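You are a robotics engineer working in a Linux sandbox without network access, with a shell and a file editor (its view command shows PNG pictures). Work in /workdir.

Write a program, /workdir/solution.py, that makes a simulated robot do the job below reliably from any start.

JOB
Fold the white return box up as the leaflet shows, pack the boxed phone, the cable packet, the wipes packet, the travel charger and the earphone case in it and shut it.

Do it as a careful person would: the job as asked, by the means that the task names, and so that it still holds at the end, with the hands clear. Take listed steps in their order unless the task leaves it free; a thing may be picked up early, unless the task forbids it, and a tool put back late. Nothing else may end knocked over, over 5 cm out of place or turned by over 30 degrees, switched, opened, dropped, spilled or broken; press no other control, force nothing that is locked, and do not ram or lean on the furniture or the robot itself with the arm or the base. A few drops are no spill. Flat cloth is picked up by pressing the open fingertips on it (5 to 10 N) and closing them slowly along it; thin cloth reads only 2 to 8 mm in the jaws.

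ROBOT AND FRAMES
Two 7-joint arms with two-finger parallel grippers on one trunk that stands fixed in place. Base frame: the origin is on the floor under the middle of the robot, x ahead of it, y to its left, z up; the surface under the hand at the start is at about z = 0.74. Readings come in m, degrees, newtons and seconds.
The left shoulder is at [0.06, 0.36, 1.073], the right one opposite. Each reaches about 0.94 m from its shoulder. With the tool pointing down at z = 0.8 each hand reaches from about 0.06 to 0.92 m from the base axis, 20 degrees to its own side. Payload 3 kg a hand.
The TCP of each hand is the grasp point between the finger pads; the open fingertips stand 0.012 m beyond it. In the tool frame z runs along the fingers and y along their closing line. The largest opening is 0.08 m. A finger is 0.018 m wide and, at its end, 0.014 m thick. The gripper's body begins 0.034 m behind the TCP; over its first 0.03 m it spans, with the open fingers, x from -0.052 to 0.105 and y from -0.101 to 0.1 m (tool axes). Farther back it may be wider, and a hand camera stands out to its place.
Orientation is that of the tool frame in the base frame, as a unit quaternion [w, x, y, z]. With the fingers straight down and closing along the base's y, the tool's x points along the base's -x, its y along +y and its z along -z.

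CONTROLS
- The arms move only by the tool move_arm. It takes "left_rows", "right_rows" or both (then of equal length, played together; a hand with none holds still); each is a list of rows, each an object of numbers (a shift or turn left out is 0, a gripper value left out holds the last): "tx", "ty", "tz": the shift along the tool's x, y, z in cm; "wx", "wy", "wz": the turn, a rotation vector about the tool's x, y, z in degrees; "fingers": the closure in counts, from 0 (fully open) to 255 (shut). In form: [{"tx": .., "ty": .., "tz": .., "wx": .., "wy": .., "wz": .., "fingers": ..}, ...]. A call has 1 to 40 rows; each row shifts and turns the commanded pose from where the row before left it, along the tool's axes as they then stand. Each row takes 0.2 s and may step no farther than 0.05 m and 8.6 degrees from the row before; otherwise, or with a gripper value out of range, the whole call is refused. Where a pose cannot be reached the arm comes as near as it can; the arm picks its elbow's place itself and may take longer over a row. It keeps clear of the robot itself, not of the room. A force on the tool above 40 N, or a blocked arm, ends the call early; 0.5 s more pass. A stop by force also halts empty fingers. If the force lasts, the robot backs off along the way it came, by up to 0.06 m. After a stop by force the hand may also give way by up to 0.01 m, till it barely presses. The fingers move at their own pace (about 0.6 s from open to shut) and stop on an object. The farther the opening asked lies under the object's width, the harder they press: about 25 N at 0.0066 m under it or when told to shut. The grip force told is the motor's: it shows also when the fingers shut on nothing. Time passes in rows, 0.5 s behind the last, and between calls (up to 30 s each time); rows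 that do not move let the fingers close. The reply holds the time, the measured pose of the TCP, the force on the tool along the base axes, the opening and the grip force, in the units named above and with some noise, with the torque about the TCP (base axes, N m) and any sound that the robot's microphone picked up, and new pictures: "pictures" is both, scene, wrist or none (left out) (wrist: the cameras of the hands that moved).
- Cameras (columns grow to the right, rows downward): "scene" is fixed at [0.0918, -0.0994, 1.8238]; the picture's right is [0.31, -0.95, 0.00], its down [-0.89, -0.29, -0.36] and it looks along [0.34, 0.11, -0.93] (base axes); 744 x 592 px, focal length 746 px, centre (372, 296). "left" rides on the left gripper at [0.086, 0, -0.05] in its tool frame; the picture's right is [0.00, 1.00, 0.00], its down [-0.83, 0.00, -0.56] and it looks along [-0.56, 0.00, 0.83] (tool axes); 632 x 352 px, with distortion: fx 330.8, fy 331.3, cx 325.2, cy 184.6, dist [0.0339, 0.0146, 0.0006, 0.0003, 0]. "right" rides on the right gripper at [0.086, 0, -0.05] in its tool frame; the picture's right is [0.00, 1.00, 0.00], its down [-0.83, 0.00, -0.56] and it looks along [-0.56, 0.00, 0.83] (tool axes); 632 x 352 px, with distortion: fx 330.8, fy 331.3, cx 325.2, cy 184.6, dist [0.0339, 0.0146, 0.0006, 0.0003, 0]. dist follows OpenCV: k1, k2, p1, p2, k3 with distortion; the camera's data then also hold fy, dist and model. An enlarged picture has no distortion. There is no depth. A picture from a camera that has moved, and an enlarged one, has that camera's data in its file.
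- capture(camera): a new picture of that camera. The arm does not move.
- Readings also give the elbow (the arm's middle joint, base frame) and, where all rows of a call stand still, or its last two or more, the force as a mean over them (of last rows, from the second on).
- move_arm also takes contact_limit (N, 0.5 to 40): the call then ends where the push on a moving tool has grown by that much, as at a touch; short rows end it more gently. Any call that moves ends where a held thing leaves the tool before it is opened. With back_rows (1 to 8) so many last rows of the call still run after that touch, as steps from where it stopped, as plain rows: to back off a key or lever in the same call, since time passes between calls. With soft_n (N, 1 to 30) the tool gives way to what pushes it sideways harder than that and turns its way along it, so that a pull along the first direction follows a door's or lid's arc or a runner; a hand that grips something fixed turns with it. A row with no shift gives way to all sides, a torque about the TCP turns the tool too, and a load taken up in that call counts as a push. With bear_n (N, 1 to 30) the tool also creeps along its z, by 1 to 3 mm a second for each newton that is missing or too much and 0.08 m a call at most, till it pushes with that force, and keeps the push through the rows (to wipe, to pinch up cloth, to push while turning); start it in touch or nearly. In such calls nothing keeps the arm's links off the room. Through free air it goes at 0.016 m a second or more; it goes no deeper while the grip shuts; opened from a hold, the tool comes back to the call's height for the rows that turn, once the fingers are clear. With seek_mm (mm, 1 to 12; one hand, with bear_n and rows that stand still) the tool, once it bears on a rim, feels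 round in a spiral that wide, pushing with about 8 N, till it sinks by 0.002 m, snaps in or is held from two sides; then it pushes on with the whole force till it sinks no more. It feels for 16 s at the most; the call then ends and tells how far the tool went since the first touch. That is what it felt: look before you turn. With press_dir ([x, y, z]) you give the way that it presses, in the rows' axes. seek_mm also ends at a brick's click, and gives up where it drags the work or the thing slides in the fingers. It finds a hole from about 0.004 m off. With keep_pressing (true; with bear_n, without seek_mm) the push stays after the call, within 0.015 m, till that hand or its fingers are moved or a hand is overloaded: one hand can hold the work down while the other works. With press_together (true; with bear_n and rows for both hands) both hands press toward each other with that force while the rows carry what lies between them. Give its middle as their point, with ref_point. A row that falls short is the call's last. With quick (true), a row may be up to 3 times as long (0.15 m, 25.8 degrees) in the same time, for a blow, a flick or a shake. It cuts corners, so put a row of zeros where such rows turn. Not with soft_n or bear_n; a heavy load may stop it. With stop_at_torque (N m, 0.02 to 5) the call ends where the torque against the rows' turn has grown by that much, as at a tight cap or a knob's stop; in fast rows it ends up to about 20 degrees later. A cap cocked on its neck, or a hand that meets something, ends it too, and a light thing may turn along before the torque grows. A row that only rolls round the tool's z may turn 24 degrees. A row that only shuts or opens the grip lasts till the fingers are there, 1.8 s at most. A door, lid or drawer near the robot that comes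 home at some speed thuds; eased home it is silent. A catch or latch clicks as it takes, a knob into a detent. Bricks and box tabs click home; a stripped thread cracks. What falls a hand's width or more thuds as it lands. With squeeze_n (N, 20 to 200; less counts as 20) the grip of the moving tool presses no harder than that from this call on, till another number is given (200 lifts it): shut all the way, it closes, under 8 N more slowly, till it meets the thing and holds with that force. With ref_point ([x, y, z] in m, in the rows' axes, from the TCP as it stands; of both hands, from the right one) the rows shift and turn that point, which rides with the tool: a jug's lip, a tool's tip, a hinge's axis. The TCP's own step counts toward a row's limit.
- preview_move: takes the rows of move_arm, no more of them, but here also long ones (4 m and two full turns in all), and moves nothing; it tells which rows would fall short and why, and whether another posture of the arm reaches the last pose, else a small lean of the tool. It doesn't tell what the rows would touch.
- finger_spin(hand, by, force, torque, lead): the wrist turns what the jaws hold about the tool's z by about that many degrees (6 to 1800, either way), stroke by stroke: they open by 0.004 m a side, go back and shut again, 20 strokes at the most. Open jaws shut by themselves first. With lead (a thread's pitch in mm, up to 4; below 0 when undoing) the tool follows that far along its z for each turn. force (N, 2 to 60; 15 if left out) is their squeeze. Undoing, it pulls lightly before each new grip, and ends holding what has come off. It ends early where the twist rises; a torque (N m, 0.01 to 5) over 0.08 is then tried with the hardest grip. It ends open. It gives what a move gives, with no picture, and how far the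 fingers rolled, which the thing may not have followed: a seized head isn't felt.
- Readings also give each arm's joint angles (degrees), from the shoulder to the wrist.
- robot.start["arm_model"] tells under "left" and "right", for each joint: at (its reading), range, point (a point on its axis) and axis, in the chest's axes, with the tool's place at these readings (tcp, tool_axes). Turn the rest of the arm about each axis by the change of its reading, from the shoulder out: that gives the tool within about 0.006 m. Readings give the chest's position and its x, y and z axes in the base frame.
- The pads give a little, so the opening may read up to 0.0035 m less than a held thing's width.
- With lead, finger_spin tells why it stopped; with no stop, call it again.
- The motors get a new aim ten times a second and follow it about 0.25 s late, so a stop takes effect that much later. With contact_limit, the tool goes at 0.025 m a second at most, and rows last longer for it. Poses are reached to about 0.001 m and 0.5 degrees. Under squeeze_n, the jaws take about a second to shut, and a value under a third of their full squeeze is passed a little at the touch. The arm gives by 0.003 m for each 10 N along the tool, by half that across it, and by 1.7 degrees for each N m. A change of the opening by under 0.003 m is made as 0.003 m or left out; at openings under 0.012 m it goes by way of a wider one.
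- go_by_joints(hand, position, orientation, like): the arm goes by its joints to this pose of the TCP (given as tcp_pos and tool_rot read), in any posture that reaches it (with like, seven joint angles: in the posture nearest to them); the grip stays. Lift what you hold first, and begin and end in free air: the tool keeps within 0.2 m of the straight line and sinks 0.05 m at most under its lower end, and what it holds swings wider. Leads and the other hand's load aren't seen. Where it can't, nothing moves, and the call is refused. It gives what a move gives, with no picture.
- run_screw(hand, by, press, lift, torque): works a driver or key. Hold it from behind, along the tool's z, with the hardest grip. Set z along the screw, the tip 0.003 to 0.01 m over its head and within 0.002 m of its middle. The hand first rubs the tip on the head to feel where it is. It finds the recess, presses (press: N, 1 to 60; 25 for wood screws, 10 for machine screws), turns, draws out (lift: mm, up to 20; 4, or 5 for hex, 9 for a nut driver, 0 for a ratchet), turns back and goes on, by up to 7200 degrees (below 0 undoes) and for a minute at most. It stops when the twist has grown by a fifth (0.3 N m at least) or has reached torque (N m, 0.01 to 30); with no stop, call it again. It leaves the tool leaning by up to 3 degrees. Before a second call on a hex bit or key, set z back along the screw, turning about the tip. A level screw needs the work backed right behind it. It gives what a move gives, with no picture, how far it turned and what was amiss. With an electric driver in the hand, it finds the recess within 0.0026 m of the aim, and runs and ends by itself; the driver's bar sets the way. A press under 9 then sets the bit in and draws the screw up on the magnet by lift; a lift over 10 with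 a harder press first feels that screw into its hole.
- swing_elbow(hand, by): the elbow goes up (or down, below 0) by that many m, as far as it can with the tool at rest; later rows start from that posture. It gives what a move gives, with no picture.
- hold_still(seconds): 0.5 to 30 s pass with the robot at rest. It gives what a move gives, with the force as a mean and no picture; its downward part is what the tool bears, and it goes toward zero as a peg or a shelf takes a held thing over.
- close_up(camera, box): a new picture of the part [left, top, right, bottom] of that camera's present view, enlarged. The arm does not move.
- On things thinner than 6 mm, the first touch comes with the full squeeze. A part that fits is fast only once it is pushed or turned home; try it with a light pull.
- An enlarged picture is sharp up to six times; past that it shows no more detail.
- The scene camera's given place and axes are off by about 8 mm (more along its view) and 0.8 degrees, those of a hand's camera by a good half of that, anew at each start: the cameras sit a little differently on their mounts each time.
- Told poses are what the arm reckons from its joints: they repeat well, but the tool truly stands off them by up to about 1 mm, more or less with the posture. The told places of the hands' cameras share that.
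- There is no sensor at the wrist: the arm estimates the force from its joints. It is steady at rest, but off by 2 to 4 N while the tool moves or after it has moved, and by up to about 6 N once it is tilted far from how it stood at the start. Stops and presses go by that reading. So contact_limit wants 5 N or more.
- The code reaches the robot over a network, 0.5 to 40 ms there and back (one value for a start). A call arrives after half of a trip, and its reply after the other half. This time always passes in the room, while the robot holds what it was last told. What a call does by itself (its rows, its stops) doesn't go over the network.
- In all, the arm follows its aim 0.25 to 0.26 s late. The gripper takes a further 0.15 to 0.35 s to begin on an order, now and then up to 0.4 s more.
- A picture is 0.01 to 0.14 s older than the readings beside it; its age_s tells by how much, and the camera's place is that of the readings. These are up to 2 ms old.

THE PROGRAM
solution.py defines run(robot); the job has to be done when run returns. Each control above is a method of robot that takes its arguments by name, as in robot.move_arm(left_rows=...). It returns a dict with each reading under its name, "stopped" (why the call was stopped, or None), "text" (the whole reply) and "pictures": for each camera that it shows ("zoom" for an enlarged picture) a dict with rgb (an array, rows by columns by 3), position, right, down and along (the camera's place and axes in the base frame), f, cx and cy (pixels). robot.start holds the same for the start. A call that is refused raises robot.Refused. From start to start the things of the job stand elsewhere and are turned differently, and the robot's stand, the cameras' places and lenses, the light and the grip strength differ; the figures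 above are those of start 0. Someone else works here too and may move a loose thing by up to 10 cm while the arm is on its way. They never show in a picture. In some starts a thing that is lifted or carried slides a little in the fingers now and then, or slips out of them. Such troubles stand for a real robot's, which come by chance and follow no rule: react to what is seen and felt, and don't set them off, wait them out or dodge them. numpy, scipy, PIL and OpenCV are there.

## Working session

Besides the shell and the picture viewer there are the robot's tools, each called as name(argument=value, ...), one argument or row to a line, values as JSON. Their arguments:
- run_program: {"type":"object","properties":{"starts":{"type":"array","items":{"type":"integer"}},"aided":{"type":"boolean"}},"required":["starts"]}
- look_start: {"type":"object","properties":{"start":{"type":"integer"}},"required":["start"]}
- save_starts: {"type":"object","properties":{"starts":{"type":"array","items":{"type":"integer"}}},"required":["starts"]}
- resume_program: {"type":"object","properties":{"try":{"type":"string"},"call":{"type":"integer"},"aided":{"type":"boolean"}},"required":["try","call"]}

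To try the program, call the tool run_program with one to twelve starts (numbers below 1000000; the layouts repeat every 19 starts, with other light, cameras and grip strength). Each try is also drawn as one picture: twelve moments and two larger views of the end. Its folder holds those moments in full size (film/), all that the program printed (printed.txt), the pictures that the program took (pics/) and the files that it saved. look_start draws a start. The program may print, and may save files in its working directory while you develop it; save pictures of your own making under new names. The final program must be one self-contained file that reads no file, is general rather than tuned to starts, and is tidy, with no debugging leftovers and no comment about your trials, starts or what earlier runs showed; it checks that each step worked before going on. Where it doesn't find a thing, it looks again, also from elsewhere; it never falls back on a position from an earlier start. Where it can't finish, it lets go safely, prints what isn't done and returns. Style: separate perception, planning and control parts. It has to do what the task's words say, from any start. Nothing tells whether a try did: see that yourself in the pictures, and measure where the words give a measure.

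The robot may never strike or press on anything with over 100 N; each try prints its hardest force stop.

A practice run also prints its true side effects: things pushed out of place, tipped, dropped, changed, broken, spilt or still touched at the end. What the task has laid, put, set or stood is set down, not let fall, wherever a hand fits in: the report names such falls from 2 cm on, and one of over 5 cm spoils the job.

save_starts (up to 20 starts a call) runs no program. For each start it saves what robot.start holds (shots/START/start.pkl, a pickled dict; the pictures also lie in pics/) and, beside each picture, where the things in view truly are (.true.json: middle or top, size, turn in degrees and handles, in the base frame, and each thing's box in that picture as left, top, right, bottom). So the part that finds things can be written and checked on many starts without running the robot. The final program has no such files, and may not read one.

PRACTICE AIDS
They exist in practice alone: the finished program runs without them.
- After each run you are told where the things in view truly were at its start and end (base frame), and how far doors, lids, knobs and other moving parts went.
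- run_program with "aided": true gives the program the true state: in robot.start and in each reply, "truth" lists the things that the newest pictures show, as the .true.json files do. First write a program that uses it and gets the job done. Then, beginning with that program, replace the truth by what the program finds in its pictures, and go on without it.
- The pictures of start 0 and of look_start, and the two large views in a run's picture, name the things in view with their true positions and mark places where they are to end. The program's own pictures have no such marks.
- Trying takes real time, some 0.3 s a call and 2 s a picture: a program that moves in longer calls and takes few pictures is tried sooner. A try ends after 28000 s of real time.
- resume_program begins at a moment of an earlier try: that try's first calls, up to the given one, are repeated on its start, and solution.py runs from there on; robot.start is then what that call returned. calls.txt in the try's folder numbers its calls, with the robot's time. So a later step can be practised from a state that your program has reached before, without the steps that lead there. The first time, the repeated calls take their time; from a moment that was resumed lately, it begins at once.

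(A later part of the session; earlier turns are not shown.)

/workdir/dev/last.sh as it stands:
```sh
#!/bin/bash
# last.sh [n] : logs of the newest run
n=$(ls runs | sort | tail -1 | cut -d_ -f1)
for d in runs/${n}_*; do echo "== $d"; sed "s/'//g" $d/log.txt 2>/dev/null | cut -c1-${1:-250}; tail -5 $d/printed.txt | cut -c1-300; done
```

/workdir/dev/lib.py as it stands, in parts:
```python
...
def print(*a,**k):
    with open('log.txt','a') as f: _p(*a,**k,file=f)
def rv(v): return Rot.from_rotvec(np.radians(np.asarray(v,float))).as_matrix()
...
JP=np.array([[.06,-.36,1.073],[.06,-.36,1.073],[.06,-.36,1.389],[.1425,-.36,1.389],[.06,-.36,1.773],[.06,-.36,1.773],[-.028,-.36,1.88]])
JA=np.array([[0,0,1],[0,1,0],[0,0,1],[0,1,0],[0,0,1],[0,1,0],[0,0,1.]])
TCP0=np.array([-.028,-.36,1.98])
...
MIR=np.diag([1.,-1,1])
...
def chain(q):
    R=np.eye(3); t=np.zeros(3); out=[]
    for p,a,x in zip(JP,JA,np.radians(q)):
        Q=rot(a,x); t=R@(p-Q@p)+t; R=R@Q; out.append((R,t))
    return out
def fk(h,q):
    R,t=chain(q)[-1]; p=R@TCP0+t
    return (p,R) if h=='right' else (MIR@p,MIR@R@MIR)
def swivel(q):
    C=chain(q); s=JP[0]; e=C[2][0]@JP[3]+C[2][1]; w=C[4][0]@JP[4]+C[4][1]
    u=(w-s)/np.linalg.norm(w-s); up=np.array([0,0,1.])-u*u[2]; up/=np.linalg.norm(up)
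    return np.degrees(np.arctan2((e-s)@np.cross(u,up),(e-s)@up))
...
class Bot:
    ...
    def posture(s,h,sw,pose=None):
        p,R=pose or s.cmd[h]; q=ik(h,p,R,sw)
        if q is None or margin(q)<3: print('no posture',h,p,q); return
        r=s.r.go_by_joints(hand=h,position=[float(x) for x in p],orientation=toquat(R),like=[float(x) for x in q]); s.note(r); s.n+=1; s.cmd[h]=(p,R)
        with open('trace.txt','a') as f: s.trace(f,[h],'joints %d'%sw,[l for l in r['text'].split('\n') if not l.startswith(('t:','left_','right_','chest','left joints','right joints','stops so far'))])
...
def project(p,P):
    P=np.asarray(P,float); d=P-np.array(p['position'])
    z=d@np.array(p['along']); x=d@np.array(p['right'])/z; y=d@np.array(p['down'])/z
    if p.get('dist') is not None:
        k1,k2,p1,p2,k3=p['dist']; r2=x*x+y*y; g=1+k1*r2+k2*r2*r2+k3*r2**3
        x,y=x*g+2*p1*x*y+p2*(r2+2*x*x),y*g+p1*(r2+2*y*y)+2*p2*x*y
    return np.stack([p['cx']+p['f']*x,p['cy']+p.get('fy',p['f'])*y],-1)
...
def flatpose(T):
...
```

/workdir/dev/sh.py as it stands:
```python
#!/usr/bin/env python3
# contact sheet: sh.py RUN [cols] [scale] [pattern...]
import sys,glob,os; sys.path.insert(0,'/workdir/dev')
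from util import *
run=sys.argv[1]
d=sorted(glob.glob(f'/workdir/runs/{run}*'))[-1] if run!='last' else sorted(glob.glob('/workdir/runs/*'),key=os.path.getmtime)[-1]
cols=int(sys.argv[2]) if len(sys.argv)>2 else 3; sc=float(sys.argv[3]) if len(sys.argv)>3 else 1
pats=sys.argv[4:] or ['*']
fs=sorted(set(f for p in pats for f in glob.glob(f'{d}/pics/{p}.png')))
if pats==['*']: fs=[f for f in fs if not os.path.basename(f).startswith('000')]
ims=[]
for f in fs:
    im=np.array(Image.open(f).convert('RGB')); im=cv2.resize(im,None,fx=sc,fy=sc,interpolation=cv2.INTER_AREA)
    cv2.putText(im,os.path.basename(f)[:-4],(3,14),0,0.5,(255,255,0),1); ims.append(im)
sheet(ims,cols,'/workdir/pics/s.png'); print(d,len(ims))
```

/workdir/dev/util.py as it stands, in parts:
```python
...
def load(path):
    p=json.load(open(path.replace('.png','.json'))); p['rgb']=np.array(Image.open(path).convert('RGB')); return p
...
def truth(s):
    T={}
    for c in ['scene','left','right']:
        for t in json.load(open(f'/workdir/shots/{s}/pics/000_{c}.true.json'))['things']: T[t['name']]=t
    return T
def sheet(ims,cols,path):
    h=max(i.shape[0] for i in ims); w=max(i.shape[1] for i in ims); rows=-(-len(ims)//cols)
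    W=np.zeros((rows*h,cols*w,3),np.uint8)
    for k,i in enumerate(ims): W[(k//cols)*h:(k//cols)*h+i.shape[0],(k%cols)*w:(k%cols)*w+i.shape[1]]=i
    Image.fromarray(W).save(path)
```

run_program(
  starts=[5,16,23,67],
  aided=true,
)

```text
start 5: the program ran to its end; ended at 61 s after 58 calls; force stops 0; side effects: none; picture: runs/049_start5/film.png
truly, at the start (base frame, m): white return box middle [0.607, -0.047, 0.741], turned 20.0 degrees; boxed phone middle [0.537, 0.422, 0.748], turned 122.0 degrees; white return box inside top [0.606, -0.046, 0.743], turned 20.0 degrees; cable packet middle [0.886, 0.354, 0.75], turned -106.0 degrees; wipes packet middle [0.795, -0.247, 0.749], turned 48.0 degrees; travel charger middle [0.667, -0.439, 0.751], turned -106.0 degrees; earphone case middle [0.67, -0.363, 0.751], turned -140.0 degrees; white return box lid middle [0.534, 0.151, 0.741], turned to -0.0 degrees (shut 90.0, open 0.0); white return box lid flap middle [0.501, 0.244, 0.741], turned to 0.0 degrees (shut 90.0, open 0.0); white return box right lid wing middle [0.644, 0.195, 0.741], turned to 0.0 degrees (shut 90.0, open 0.0); white return box left front ear middle [0.523, -0.192, 0.741], turned to -0.0 degrees (shut 90.0, open 0.0); white return box left lid wing middle [0.423, 0.114, 0.741], turned to 0.0 degrees (shut 90.0, open 0.0); white return box back wall middle [0.57, 0.055, 0.741], turned to -0.0 degrees (shut 90.0, open 0.0); white return box left side middle [0.486, -0.091, 0.741], turned to 0.0 degrees (shut 90.0, open 0.0); white return box right back ear middle [0.69, 0.098, 0.741], turned to 0.0 degrees (shut 90.0, open 0.0); white return box left back ear middle [0.45, 0.01, 0.741], turned to 0.0 degrees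 (shut 90.0, open 0.0)
truly, at the end (base frame, m): white return box middle [0.596, -0.052, 0.741], turned 19.0 degrees; boxed phone middle [0.537, 0.422, 0.748], turned 122.0 degrees; white return box inside top [0.596, -0.05, 0.743], turned 19.0 degrees; cable packet middle [0.886, 0.354, 0.75], turned -106.0 degrees; wipes packet middle [0.795, -0.247, 0.749], turned 48.0 degrees; travel charger middle [0.667, -0.439, 0.751], turned -106.0 degrees; earphone case middle [0.67, -0.363, 0.751], turned -140.0 degrees; white return box back wall middle [0.561, 0.05, 0.741], turned to 0.0 degrees (shut 90.0, open 0.0); white return box left side middle [0.475, -0.094, 0.742], turned to 0.1 degrees (shut 90.0, open 0.0); white return box front wall middle [0.632, -0.154, 0.741], turned to -0.0 degrees (shut 90.0, open 0.0); white return box wall top middle [0.641, -0.182, 0.741], turned to 0.0 degrees (shut 90.0, open 0.0); white return box right side middle [0.717, -0.01, 0.742], turned to 0.1 degrees (shut 90.0, open 0.0); white return box left back ear middle [0.44, 0.008, 0.742], turned to 0.2 degrees (shut 90.0, open 0.0); white return box left front ear middle [0.51, -0.195, 0.742], turned to 0.1 degrees (shut 90.0, open 0.0); white return box inner wall middle [0.651, -0.21, 0.742], turned to 0.0 degrees (shut 90.0, open 0.0); white return box right back ear middle [0.682, 0.092, 0.742], turned to 0.1 degrees (shut 90.0, open 0.0)
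truly, parts that move: white return box lid turns from 90 (shut) to 0 (open) degrees: -0 at the start, -0 to -0 on the way, -0 at the end; white return box lid flap turns from 90 (shut) to 0 (open) degrees: 0 at the start, 0 to 0 on the way, 0 at the end; white return box right lid wing turns from 90 (shut) to 0 (open) degrees: 0 at the start, 0 to 0 on the way, 0 at the end; white return box left front ear turns from 90 (shut) to 0 (open) degrees: -0 at the start, -0 to 0.1 on the way, 0.1 at the end; white return box left lid wing turns from 90 (shut) to 0 (open) degrees: 0 at the start, 0 to 0 on the way, 0 at the end; white return box back wall turns from 90 (shut) to 0 (open) degrees: -0 at the start, -0 to -0 on the way, 0 at the end; white return box left side turns from 90 (shut) to 0 (open) degrees: 0 at the start, 0 to 0.1 on the way, 0.1 at the end; white return box right back ear turns from 90 (shut) to 0 (open) degrees: 0 at the start, 0 to 0.1 on the way, 0.1 at the end

start 16: the program ran to its end; ended at 63 s after 58 calls; force stops 0; side effects: none; picture: runs/049_start16/film.png
truly, at the start (base frame, m): white return box middle [0.658, -0.026, 0.741], turned 167.0 degrees; boxed phone middle [0.445, 0.119, 0.748], turned 94.0 degrees; white return box inside top [0.657, -0.027, 0.743], turned 167.0 degrees; cable packet middle [0.62, 0.255, 0.75], turned 154.0 degrees; wipes packet middle [0.641, -0.467, 0.749], turned -170.0 degrees; travel charger middle [0.514, -0.437, 0.751], turned 24.0 degrees; earphone case middle [0.461, -0.335, 0.751], turned 76.0 degrees; white return box lid flap middle [0.59, -0.328, 0.741], turned to 0.0 degrees (shut 90.0, open 0.0); white return box right lid wing middle [0.496, -0.209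, 0.741], turned to 0.0 degrees (shut 90.0, open 0.0); white return box lid middle [0.611, -0.232, 0.741], turned to 0.0 degrees (shut 90.0, open 0.0); white return box right back ear middle [0.509, -0.103, 0.741], turned to 0.0 degrees (shut 90.0, open 0.0); white return box left lid wing middle [0.725, -0.261, 0.741], turned to 0.0 degrees (shut 90.0, open 0.0); white return box right side middle [0.533, 0.002, 0.741], turned to 0.0 degrees (shut 90.0, open 0.0); white return box back wall middle [0.634, -0.131, 0.741], turned to -0.0 degrees (shut 90.0, open 0.0); white return box right front ear middle [0.556, 0.107, 0.741], turned to -0.0 degrees (shut 90.0, open 0.0); white return box left back ear middle [0.759, -0.159, 0.741], turned to 0.0 degrees (shut 90.0, open 0.0)
truly, at the end (base frame, m): white return box middle [0.647, -0.022, 0.741], turned 168.0 degrees; boxed phone middle [0.445, 0.119, 0.748], turned 94.0 degrees; white return box inside top [0.646, -0.024, 0.743], turned 168.0 degrees; cable packet middle [0.62, 0.255, 0.75], turned 154.0 degrees; wipes packet middle [0.641, -0.467, 0.749], turned -170.0 degrees; travel charger middle [0.514, -0.437, 0.751], turned 24.0 degrees; earphone case middle [0.461, -0.335, 0.751], turned 76.0 degrees; white return box back wall middle [0.625, -0.128, 0.741], turned to 0.0 degrees (shut 90.0, open 0.0); white return box right side middle [0.521, 0.004, 0.742], turned to 0.1 degrees (shut 90.0, open 0.0); white return box front wall middle [0.669, 0.084, 0.741], turned to -0.0 degrees (shut 90.0, open 0.0); white return box left side middle [0.772, -0.048, 0.742], turned to 0.1 degrees (shut 90.0, open 0.0); white return box wall top middle [0.675, 0.113, 0.741], turned to 0.0 degrees (shut 90.0, open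 0.0); white return box right back ear middle [0.499, -0.101, 0.742], turned to 0.1 degrees (shut 90.0, open 0.0); white return box right front ear middle [0.543, 0.109, 0.742], turned to 0.0 degrees (shut 90.0, open 0.0); white return box inner wall middle [0.681, 0.142, 0.742], turned to 0.0 degrees (shut 90.0, open 0.0); white return box left back ear middle [0.75, -0.154, 0.742], turned to 0.1 degrees (shut 90.0, open 0.0)
truly, parts that move: white return box lid flap turns from 90 (shut) to 0 (open) degrees: 0 at the start, 0 to 0 on the way, 0 at the end; white return box right lid wing turns from 90 (shut) to 0 (open) degrees: 0 at the start, 0 to 0 on the way, 0 at the end; white return box lid turns from 90 (shut) to 0 (open) degrees: 0 at the start, 0 to 0 on the way, 0 at the end; white return box right back ear turns from 90 (shut) to 0 (open) degrees: 0 at the start, 0 to 0.1 on the way, 0.1 at the end; white return box left lid wing turns from 90 (shut) to 0 (open) degrees: 0 at the start, 0 to 0 on the way, 0 at the end; white return box right side turns from 90 (shut) to 0 (open) degrees: 0 at the start, 0 to 0.1 on the way, 0.1 at the end; white return box back wall turns from 90 (shut) to 0 (open) degrees: -0 at the start, -0 to -0 on the way, 0 at the end; white return box right front ear turns from 90 (shut) to 0 (open) degrees: -0 at the start, -0 to -0 on the way, 0 at the end

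start 23: the program ran to its end; ended at 61 s after 58 calls; force stops 0; side effects: none; picture: runs/049_start23/film.png
truly, at the start (base frame, m): white return box middle [0.526, -0.009, 0.741], turned -171.0 degrees; boxed phone middle [0.472, 0.268, 0.748], turned -12.0 degrees; white return box inside top [0.527, -0.011, 0.743], turned -171.0 degrees; cable packet middle [0.668, 0.226, 0.75], turned 157.0 degrees; wipes packet middle [0.788, -0.262, 0.749], turned 125.0 degrees; travel charger middle [0.615, -0.471, 0.751], turned 108.0 degrees; earphone case middle [0.416, -0.361, 0.751], turned 107.0 degrees; white return box lid middle [0.558, -0.218, 0.741], turned to 0.0 degrees (shut 90.0, open 0.0); white return box lid flap middle [0.572, -0.316, 0.741], turned to 0.0 degrees (shut 90.0, open 0.0); white return box right lid wing middle [0.442, -0.239, 0.741], turned to 0.0 degrees (shut 90.0, open 0.0); white return box left lid wing middle [0.674, -0.204, 0.741], turned to 0.0 degrees (shut 90.0, open 0.0); white return box inner wall middle [0.501, 0.156, 0.741], turned to -0.0 degrees (shut 90.0, open 0.0); white return box back wall middle [0.542, -0.116, 0.741], turned to -0.0 degrees (shut 90.0, open 0.0); white return box wall top middle [0.506, 0.127, 0.741], turned to -0.0 degrees (shut 90.0, open 0.0); white return box front wall middle [0.51, 0.098, 0.741], turned to -0.0 degrees (shut 90.0, open 0.0); white return box right back ear middle [0.416, -0.135, 0.741], turned to 0.0 degrees (shut 90.0, open 0.0)
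truly, at the end (base frame, m): white return box middle [0.517, -0.011, 0.741], turned -171.0 degrees; boxed phone middle [0.472, 0.268, 0.748], turned -12.0 degrees; white return box inside top [0.517, -0.013, 0.743], turned -171.0 degrees; cable packet middle [0.668, 0.226, 0.75], turned 157.0 degrees; wipes packet middle [0.788, -0.262, 0.749], turned 125.0 degrees; travel charger middle [0.615, -0.471, 0.751], turned 108.0 degrees; earphone case middle [0.416, -0.361, 0.751], turned 107.0 degrees; white return box back wall middle [0.534, -0.118, 0.741], turned to 0.0 degrees (shut 90.0, open 0.0); white return box right side middle [0.39, -0.032, 0.742], turned to 0.0 degrees (shut 90.0, open 0.0); white return box front wall middle [0.5, 0.096, 0.741], turned to -0.0 degrees (shut 90.0, open 0.0); white return box left side middle [0.643, 0.009, 0.742], turned to 0.1 degrees (shut 90.0, open 0.0); white return box wall top middle [0.495, 0.125, 0.741], turned to 0.0 degrees (shut 90.0, open 0.0); white return box right back ear middle [0.408, -0.138, 0.742], turned to 0.0 degrees (shut 90.0, open 0.0); white return box right front ear middle [0.373, 0.075, 0.742], turned to 0.0 degrees (shut 90.0, open 0.0); white return box inner wall middle [0.49, 0.154, 0.741], turned to -0.0 degrees (shut 90.0, open 0.0); white return box left back ear middle [0.66, -0.097, 0.742], turned to 0.0 degrees (shut 90.0, open 0.0)
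truly, parts that move: white return box lid turns from 90 (shut) to 0 (open) degrees: 0 at the start, 0 to 0 on the way, 0 at the end; white return box lid flap turns from 90 (shut) to 0 (open) degrees: 0 at the start, 0 to 0 on the way, 0 at the end; white return box right lid wing turns from 90 (shut) to 0 (open) degrees: 0 at the start, 0 to 0 on the way, 0 at the end; white return box left lid wing turns from 90 (shut) to 0 (open) degrees: 0 at the start, 0 to 0 on the way, 0 at the end; white return box inner wall turns from 90 (shut) to 0 (open) degrees: -0 at the start, -0 to -0 on the way, -0 at the end; white return box back wall turns from 90 (shut) to 0 (open) degrees: -0 at the start, -0 to -0 on the way, 0 at the end; white return box wall top turns from 90 (shut) to 0 (open) degrees: -0 at the start, -0 to -0 on the way, 0 at the end; white return box front wall turns from 90 (shut) to 0 (open) degrees: -0 at the start, -0 to -0 on the way, -0 at the end

start 67: the program ran to its end; ended at 62 s after 58 calls; force stops 0; side effects: none; picture: runs/049_start67/film.png
truly, at the start (base frame, m): white return box middle [0.554, 0.002, 0.741], turned 167.0 degrees; boxed phone middle [0.465, 0.348, 0.748], turned -63.0 degrees; white return box inside top [0.553, 0.0, 0.743], turned 167.0 degrees; cable packet middle [0.722, 0.278, 0.75], turned -42.0 degrees; wipes packet middle [0.713, -0.371, 0.749], turned -65.0 degrees; travel charger middle [0.76, -0.106, 0.751], turned 34.0 degrees; earphone case middle [0.553, -0.421, 0.751], turned 22.0 degrees; white return box lid middle [0.505, -0.204, 0.741], turned to -0.0 degrees (shut 90.0, open 0.0); white return box lid flap middle [0.482, -0.3, 0.741], turned to 0.0 degrees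 (shut 90.0, open 0.0); white return box left lid wing middle [0.619, -0.234, 0.741], turned to 0.0 degrees (shut 90.0, open 0.0); white return box back wall middle [0.529, -0.103, 0.741], turned to -0.0 degrees (shut 90.0, open 0.0); white return box right lid wing middle [0.39, -0.18, 0.741], turned to 0.0 degrees (shut 90.0, open 0.0); white return box inner wall middle [0.592, 0.165, 0.741], turned to -0.0 degrees (shut 90.0, open 0.0); white return box wall top middle [0.586, 0.136, 0.741], turned to -0.0 degrees (shut 90.0, open 0.0); white return box front wall middle [0.579, 0.107, 0.741], turned to -0.0 degrees (shut 90.0, open 0.0); white return box left back ear middle [0.654, -0.132, 0.741], turned to 0.0 degrees (shut 90.0, open 0.0)
truly, at the end (base frame, m): white return box middle [0.544, 0.005, 0.741], turned 167.0 degrees; boxed phone middle [0.465, 0.348, 0.748], turned -63.0 degrees; white return box inside top [0.544, 0.003, 0.743], turned 167.0 degrees; cable packet middle [0.722, 0.278, 0.75], turned -42.0 degrees; wipes packet middle [0.713, -0.371, 0.749], turned -65.0 degrees; travel charger middle [0.76, -0.106, 0.751], turned 34.0 degrees; earphone case middle [0.553, -0.421, 0.751], turned 22.0 degrees; white return box back wall middle [0.521, -0.101, 0.742], turned to 0.0 degrees (shut 90.0, open 0.0); white return box right side middle [0.419, 0.032, 0.742], turned to 0.1 degrees (shut 90.0, open 0.0); white return box front wall middle [0.568, 0.11, 0.742], turned to 0.0 degrees (shut 90.0, open 0.0); white return box left side middle [0.669, -0.023, 0.742], turned to 0.0 degrees (shut 90.0, open 0.0); white return box wall top middle [0.574, 0.139, 0.742], turned to 0.0 degrees (shut 90.0, open 0.0); white return box right back ear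 middle [0.396, -0.073, 0.742], turned to 0.2 degrees (shut 90.0, open 0.0); white return box inner wall middle [0.58, 0.168, 0.742], turned to 0.0 degrees (shut 90.0, open 0.0); white return box left back ear middle [0.646, -0.128, 0.742], turned to 0.2 degrees (shut 90.0, open 0.0); white return box left front ear middle [0.692, 0.082, 0.742], turned to -0.0 degrees (shut 90.0, open 0.0)
truly, parts that move: white return box lid turns from 90 (shut) to 0 (open) degrees: -0 at the start, -0 to -0 on the way, -0 at the end; white return box lid flap turns from 90 (shut) to 0 (open) degrees: 0 at the start, 0 to 0 on the way, 0 at the end; white return box left lid wing turns from 90 (shut) to 0 (open) degrees: 0 at the start, 0 to 0 on the way, 0 at the end; white return box back wall turns from 90 (shut) to 0 (open) degrees: -0 at the start, -0 to -0 on the way, 0 at the end; white return box right lid wing turns from 90 (shut) to 0 (open) degrees: 0 at the start, 0 to 0 on the way, 0 at the end; white return box inner wall turns from 90 (shut) to 0 (open) degrees: -0 at the start, -0 to -0 on the way, 0 at the end; white return box wall top turns from 90 (shut) to 0 (open) degrees: -0 at the start, -0 to -0 on the way, 0 at the end; white return box front wall turns from 90 (shut) to 0 (open) degrees: -0 at the start, -0 to 0.1 on the way, 0 at the end
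```

```bash
cd /workdir; dev/last.sh 140 | grep -v "^  *{}"; ls runs/049_start5/pics | head -8
```

```text
== runs/049_start16
press [-4.2  2.3  7.5]
   {X: 658.0, Y: -26.0, Z: 741.0, yaw: 167.0}
drag [ 4.5 -1.9  4.9]
dragged t 50.0 p [ 18.    0.2 118.8] F [ 0.7 -1.  -0.8]   {X: 654.0}
press [-3.5  1.   9.1]
drag [ 2.5 -0.6  4.7]
dragged t 56.3 p [ 17.5   6.3 118.4] F [ 0.8 -1.6  0.3]   {X: 650.0, Y: -23.0}
press [-1.   0.7  3.6]
drag [3.4 0.8 3.1]
dragged t 62.5 p [ 18.7   5.6 118.7] F [ 1.8 -0.1  0.9]   {X: 647.0}
== runs/049_start23
press [-3.5  3.4  8.9]
   {X: 526.0, Y: -9.0, Z: 741.0, yaw: -171.0}
drag [5.3 3.5 5.4]
dragged t 49.6 p [ 18.4   0.1 118.9] F [ 0.6  0.2 -0.7]   {X: 524.0}
press [-3.6  2.6  8.3]
drag [6.1 1.7 6.6]
dragged t 55.5 p [ 17.4   5.8 119.6] F [ 1.2 -0.7 -0.7]   {X: 521.0}
press [-1.4  0.9  4.4]
drag [3.6 1.6 3.8]
dragged t 61.4 p [ 18.6   5.2 118.6] F [ 0.2 -0.2 -1. ]   {X: 517.0, Y: -11.0}
== runs/049_start5
press [-0.8 -3.   9. ]
   {X: 607.0, Y: -47.0, Z: 741.0, yaw: 20.0}
drag [4.  1.5 5.7]
dragged t 49.5 p [-18.9  -1.3 118.7] F [-0.6  1.5 -1.4]   {X: 602.0, Y: -49.0}
press [-3.1 -2.3  9.4]
drag [3.5 1.4 7.5]
dragged t 55.5 p [-18.7   3.4 118.1] F [-0.2  2.1 -1.1]   {X: 599.0, Y: -51.0}
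press [-2.6 -1.1  6.6]
drag [2.1 1.5 2.7]
dragged t 61.3 p [-19.3   3.3 117.8] F [-1.   2.9 -1.4]   {X: 596.0}
== runs/049_start67
press [-3.4  2.2  8.7]
   {X: 554.0, Y: 2.0, Z: 741.0, yaw: 167.0}
drag [ 5.1 -1.4  4.1]
dragged t 49.6 p [ 16.3   0.9 118.8] F [-0.1 -0.3 -0.7]   {X: 551.0}
press [-3.2  1.1  8.4]
drag [ 3.5 -1.8  5.2]
dragged t 55.6 p [ 17.8   6.4 118. ] F [-0.9 -0.8  0.6]   {X: 547.0, Y: 4.0}
press [-1.8  0.4  4.2]
drag [ 4.2 -3.   3.2]
dragged t 61.5 p [ 19.5   6.3 119.2] F [-1.1  0.9 -0.2]   {X: 544.0}
000_left.json
000_left.png
000_right.json
000_right.png
000_scene.json
000_scene.png
001_scene.json
001_scene.png
```

```bash
cd /workdir
cat > /tmp/fit.py <<'E'
import sys,json,glob; sys.path.insert(0,'dev')
from lib import *
import builtins; print=builtins.print
def jac(q):
    C=chain(q); Rn,t=C[-1]; pn=Rn@TCP0+t; J=np.zeros((6,7))
    for i,(Ri,ti) in enumerate(C):
        a=Ri@JA[i]; J[:3,i]=np.cross(a,pn-Ri@JP[i]-ti); J[3:,i]=a
    return pn,Rn,J
def follow(q,rows,h):
    q=np.array(q,float); p,R=fk(h,q)
    for r in rows:
        g=lambda *k:np.array([r.get(x,0) for x in k])
        for sub in range(2):
            p=p+R@g('tx','ty','tz')/200; R=R@rv(g('wx','wy','wz')/2)
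            P,Q=(p,R) if h=='right' else (MIR@p,MIR@R@MIR)
            for it in range(2):
                pn,Rn,J=jac(q); e=np.r_[P-pn,Rot.from_matrix(Q@Rn.T).as_rotvec()]
                q=q+np.degrees(np.linalg.pinv(J)@e)
    return q
for d in sorted(glob.glob('runs/049*'))[:2]:
    for l in open(d+'/joints.txt'):
        h,q0,q1,rows=json.loads(l)
        if len(rows)<5: continue
        q=follow(q0,rows,h); print(h[0],len(rows),'sw %.0f -> %.0f  model %.0f'%(swivel(np.array(q0)),swivel(np.array(q1)),swivel(q)),np.round(q1).astype(int),np.round(q-q1).astype(int))
E
python3 /tmp/fit.py | head -36; python3 dev/sh.py 049_start16 3 0.8 002_* 003_* 005_* 006_* 007_* 008_* 009_* 010_* 011_* 012_* 013_* 014_*
```

```text
l 7 sw -3 -> 5  model 5 [ 25 -37  -5 133   1  93  21] [ 1  0 -1  0  0  0  1]
r 7 sw -0 -> -7  model -7 [  8 -38   7 133   7  94  13] [ 0  1  0 -1  0  0  0]
l 13 sw 10 -> -3  model -4 [ 30  32  -6  93   4  55 -80] [ 3 -1 -2  2  1 -1  1]
l 12 sw -4 -> -9  model -9 [ 51  22 -25 119  13  42   6] [ 0  0  0 -1  0  0  0]
l 12 sw -9 -> -5  model -5 [ 33  32  -9  94   6  55 -81] [0 0 0 0 0 0 1]
l 12 sw -5 -> 3  model 3 [  20   32    6   94   -4   55 -166] [0 0 0 0 0 0 0]
l 12 sw 3 -> -4  model -5 [ 32  32  -8  94   6  55 -81] [0 0 0 0 0 0 0]
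l 13 sw -4 -> 11  model 11 [ 24 -30 -18 143 -10  66  13] [-1 -1  2  1  1  0  1]
r 10 sw -0 -> 0  model 0 [ 13  14   1 122   0  45 -63] [ 1 -1  0  1  0  0  1]
r 12 sw -0 -> -1  model -1 [ 27   6  -7 141   1  34  31] [ 1  1 -1 -1  0  0  0]
r 12 sw -1 -> -0  model -0 [ 15  14  -1 122   0  45 -64] [ 1  0 -1  0  0  0  1]
r 12 sw -0 -> 2  model 2 [   8   14    7  122   -2   45 -152] [-3  0  3  0 -1  0  0]
r 12 sw 2 -> -0  model -1 [ 16  14  -2 122   1  45 -64] [ 1  0 -1  0  0  0  0]
r 10 sw -0 -> 2  model 2 [  7 -29  -2 143  -2  66   6] [ 1 -1  0  0  0  0  1]
l 13 sw 11 -> -2  model -2 [ 36  47  -3  86   3  47 -72] [ 1 -1  0  2  0 -1  1]
l 7 sw -1 -> -2  model -1 [ 16 -37   2 133   4  94  17] [0 0 0 0 0 0 0]
r 7 sw -0 -> -6  model -6 [  9 -37   6 133   6  94  14] [ 0  0  0 -1  0  0  0]
l 11 sw 4 -> 0  model 0 [ 30   7   1 131   0  42 -51] [ 2 -1 -1  1  0  0  0]
l 12 sw -0 -> -0  model -0 [ 40   1  -1 146   0  32  47] [ 1  0 -1 -1  0  0  0]
l 12 sw -0 -> -0  model -0 [ 31   7   0 131   0  42 -51] [ 1  0 -1  0  1  0  0]
l 12 sw -0 -> 1  model 1 [  24    7    7  131   -1   42 -140] [ 1  0 -1  0  0  0  0]
l 12 sw 1 -> -0  model 0 [ 35   7  -4 131   1  42 -51] [-5  0  5  0 -1  0  0]
l 11 sw -0 -> 6  model 6 [ 16 -30 -10 143  -6  66   9] [-1 -1  1  1  0  0  0]
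r 13 sw 0 -> -0  model -0 [ 20   6  -2 132   0  42 -82] [ 1 -1  0  1  0  0  1]
r 12 sw -1 -> 0  model 0 [ 26  -3  -6 152  -1  31  12] [ 1  0 -1 -1  1  1  0]
r 12 sw 0 -> -1  model -1 [ 23   6  -6 132   1  42 -82] [ 2  0 -1  0  0 -1  1]
r 12 sw -1 -> 0  model -0 [  16    6    1  132    0   42 -171] [ 1  0 -1  0  0  0  0]
r 12 sw 0 -> -0  model -0 [ 20   6  -3 132   0  42 -82] [ 1  0 -1  0  0  0  0]
r 13 sw -0 -> 3  model 1 [ 11 -29  -6 144  -3  66   7] [-4  0  4  0  2  0 -2]
l 12 sw 6 -> 2  model 1 [ 34  30   4 117  -4  33 -41] [ 2 -1 -1  2  1 -1  0]
/workdir/runs/049_start16 6
```

View /workdir/pics/s.png

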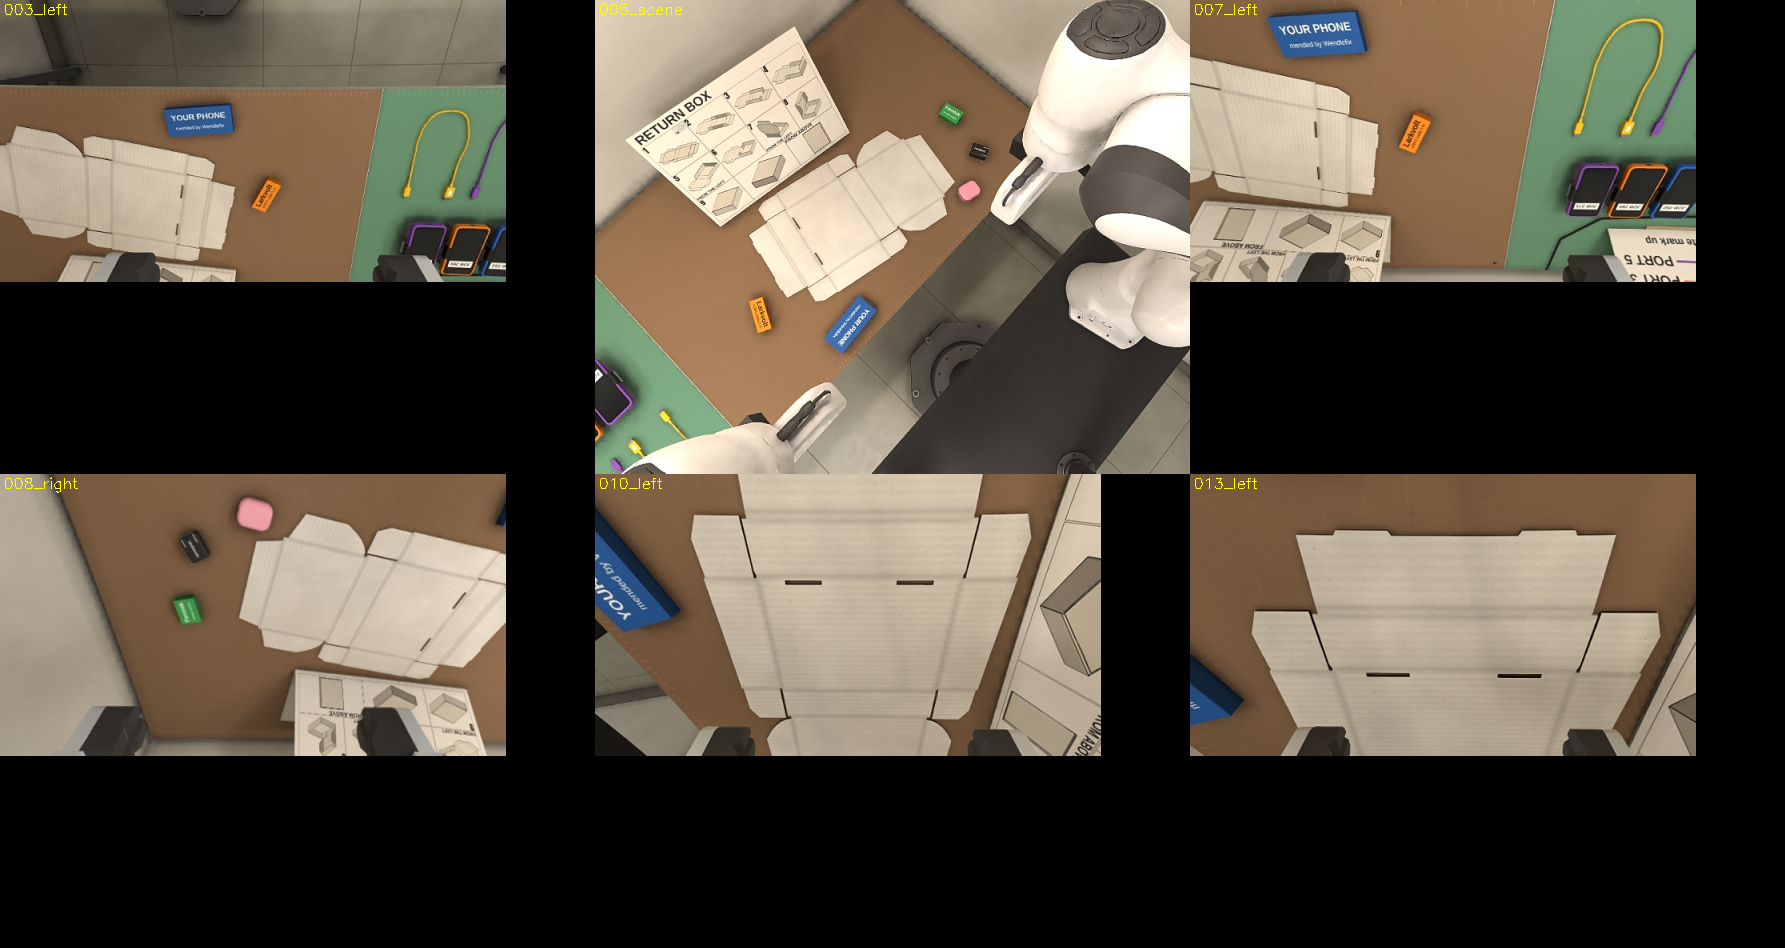

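```bash
cd /workdir
ls runs/031_start8/pics runs/038_start8/pics runs/037_start8/pics| grep -v json | tr '\n' ' '; python3 - <<'E'
import sys,glob; sys.path.insert(0,'dev')
from util import *
fs=[sorted(glob.glob(f'runs/{r}_start8/pics/*_{c}.png'))[i] for r,c,i in(('031','left',-1),('031','left',-3),('037','left',-1),('038','right',-1))]
print(fs); sheet([load(f)['rgb'] for f in fs],2,'pics/s.png')
E
```

```text
runs/031_start8/pics: 050_scene.png 055_left.png 057_left.png 063_left.png 065_left.png 072_left.png 075_left.png 083_left.png 086_left.png 087_scene.png 091_scene.png 101_left.png 104_left.png 106_left.png 109_left.png 112_left.png 114_left.png 119_left.png  runs/037_start8/pics: 155_scene.png 158_scene.png 161_scene.png 164_scene.png 167_scene.png 170_scene.png 172_scene.png 174_scene.png 176_scene.png 177_left.png  runs/038_start8/pics: 179_scene.png 182_scene.png 187_scene.png 193_right.png 196_right.png 202_right.png 205_right.png 208_scene.png 220_scene.png ['runs/031_start8/pics/119_left.png', 'runs/031_start8/pics/112_left.png', 'runs/037_start8/pics/177_left.png', 'runs/038_start8/pics/205_right.png']
```

View /workdir/pics/s.png

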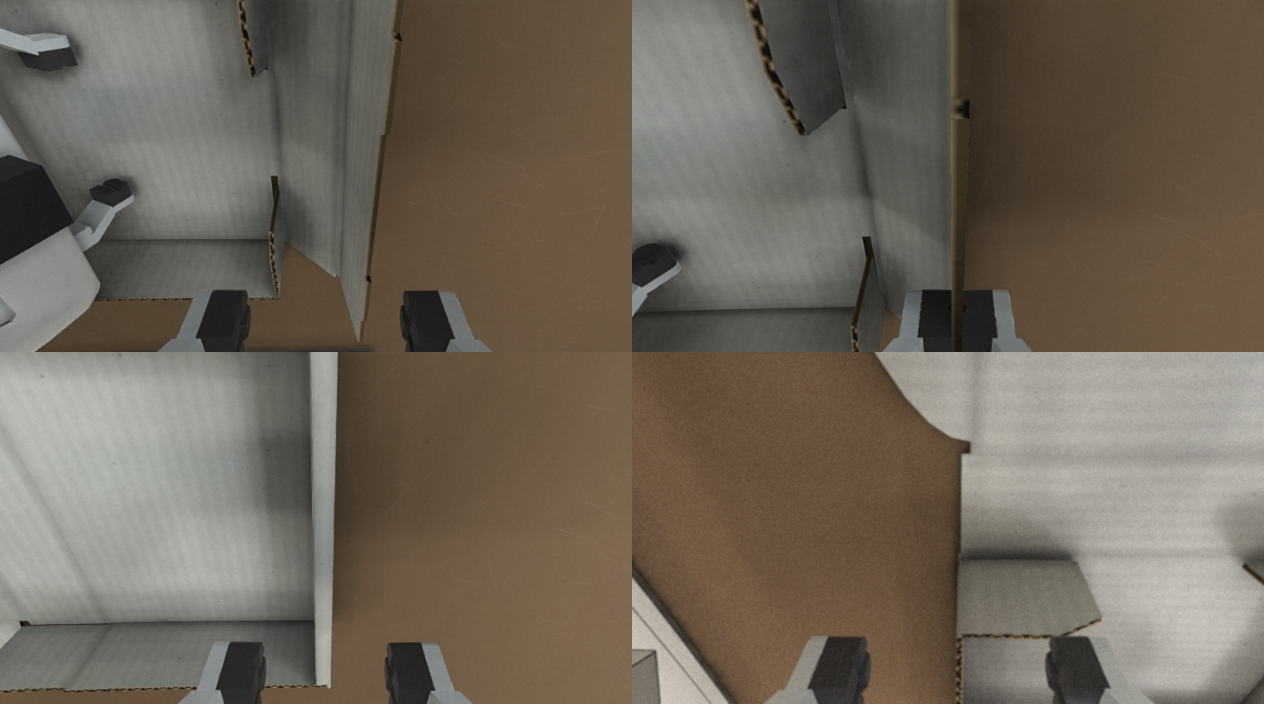

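```bash
cd /workdir; cat > /tmp/col.py <<'E'
import sys,glob; sys.path.insert(0,'dev')
from util import *
from lib import flatpose
def feat(im):
    L=np.log(cv2.GaussianBlur(im.astype(np.float32),(0,0),.8)+4); return np.stack([L[...,0]-L[...,2],L[...,1]-(L[...,0]+L[...,2])/2,L.mean(-1)],-1)
D={}
for s in list(range(19))+[27,46,65,84,103]:
    T=truth(s); c,B=flatpose({k.replace('white return box ',''):v for k,v in T.items()})
    for cam in('left','right','scene'):
        p=load(f'shots/{s}/pics/000_{cam}.png'); F=feat(p['rgb']); H,W=F.shape[:2]
        seen={t['name']:t for t in json.load(open(f'shots/{s}/pics/000_{cam}.true.json'))['things']}
        def at(P):
            uv=project(p,P); z=(P-p['position'])@np.array(p['along']); ok=(z>.05)&(uv>2).all(1)&(uv[:,0]<W-2)&(uv[:,1]<H-(60 if cam!='scene' else 2)); uv=uv[ok].astype(int); return F[uv[:,1],uv[:,0]]
        g=np.stack(np.meshgrid(np.arange(.45,.9,.01),np.arange(-.55,.42,.01),[.74]),-1).reshape(-1,3); f=at(g)
        f=f[f[:,0]>np.percentile(f[:,0],80)-.15]; tb=np.median(f,0); D.setdefault('table abs',[]).append(tb); D.setdefault('table sd',[]).append(f.std(0))
        q=np.stack(np.meshgrid(np.linspace(-.3,.3,7),np.linspace(-.3,.3,7),[0]),-1).reshape(-1,3)
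        f=at(c+(q*[.3,.8,0]+[0,.07,.003])@B.T)
        if len(f)>15 and cam!='scene': D.setdefault('board',[]).append(np.median(f,0)-tb)
        for n,t in seen.items():
            if 'size' in t and 'return' not in n and 'box' in t and cam!='scene':
                a=np.radians(t['yaw']); R=np.array([[np.cos(a),-np.sin(a),0],[np.sin(a),np.cos(a),0],[0,0,1]])
                f=at(t['centre']+(q*t['size']+[0,0,t['size'][2]/2])@R.T)
                if len(f)>20: D.setdefault(n,[]).append(np.median(f,0)-tb)
        if cam=='left':
            f=at(np.stack(np.meshgrid(np.arange(.45,.9,.02),np.arange(.66,.75,.01),[.74]),-1).reshape(-1,3))
            if len(f)>20: D.setdefault('mat',[]).append(np.median(f,0)-tb)
for k,v in D.items():
    v=np.array(v); print('%-14s n=%2d'%(k,len(v)),*['%5.2f[%5.2f %5.2f]'%(np.median(c),*np.percentile(c,[4,96])) for c in v.T])
E
python3 /tmp/col.py
```

```text
table abs      n=72  0.56[ 0.45  0.66]  0.03[ 0.02  0.05]  4.42[ 4.26  4.64]
table sd       n=72  0.02[ 0.01  0.23]  0.01[ 0.01  0.06]  0.13[ 0.08  0.17]
board          n=35 -0.44[-0.45 -0.42] -0.01[-0.01 -0.01]  0.70[ 0.59  0.81]
wipes packet   n=17 -0.69[-0.75 -0.65]  0.57[ 0.50  0.67]  0.12[ 0.01  0.22]
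travel charger n=20 -0.49[-0.51 -0.46] -0.03[-0.03 -0.02] -0.69[-0.78 -0.46]
boxed phone    n=10 -1.43[-1.67 -1.28] -0.02[-0.03  0.02]  0.04[-0.12  0.16]
cable packet   n=14  1.14[ 0.99  1.26]  0.30[ 0.20  0.33]  0.01[-0.23  0.14]
earphone case  n=15 -0.23[-0.25 -0.21] -0.28[-0.29 -0.27]  0.62[ 0.53  0.68]
```

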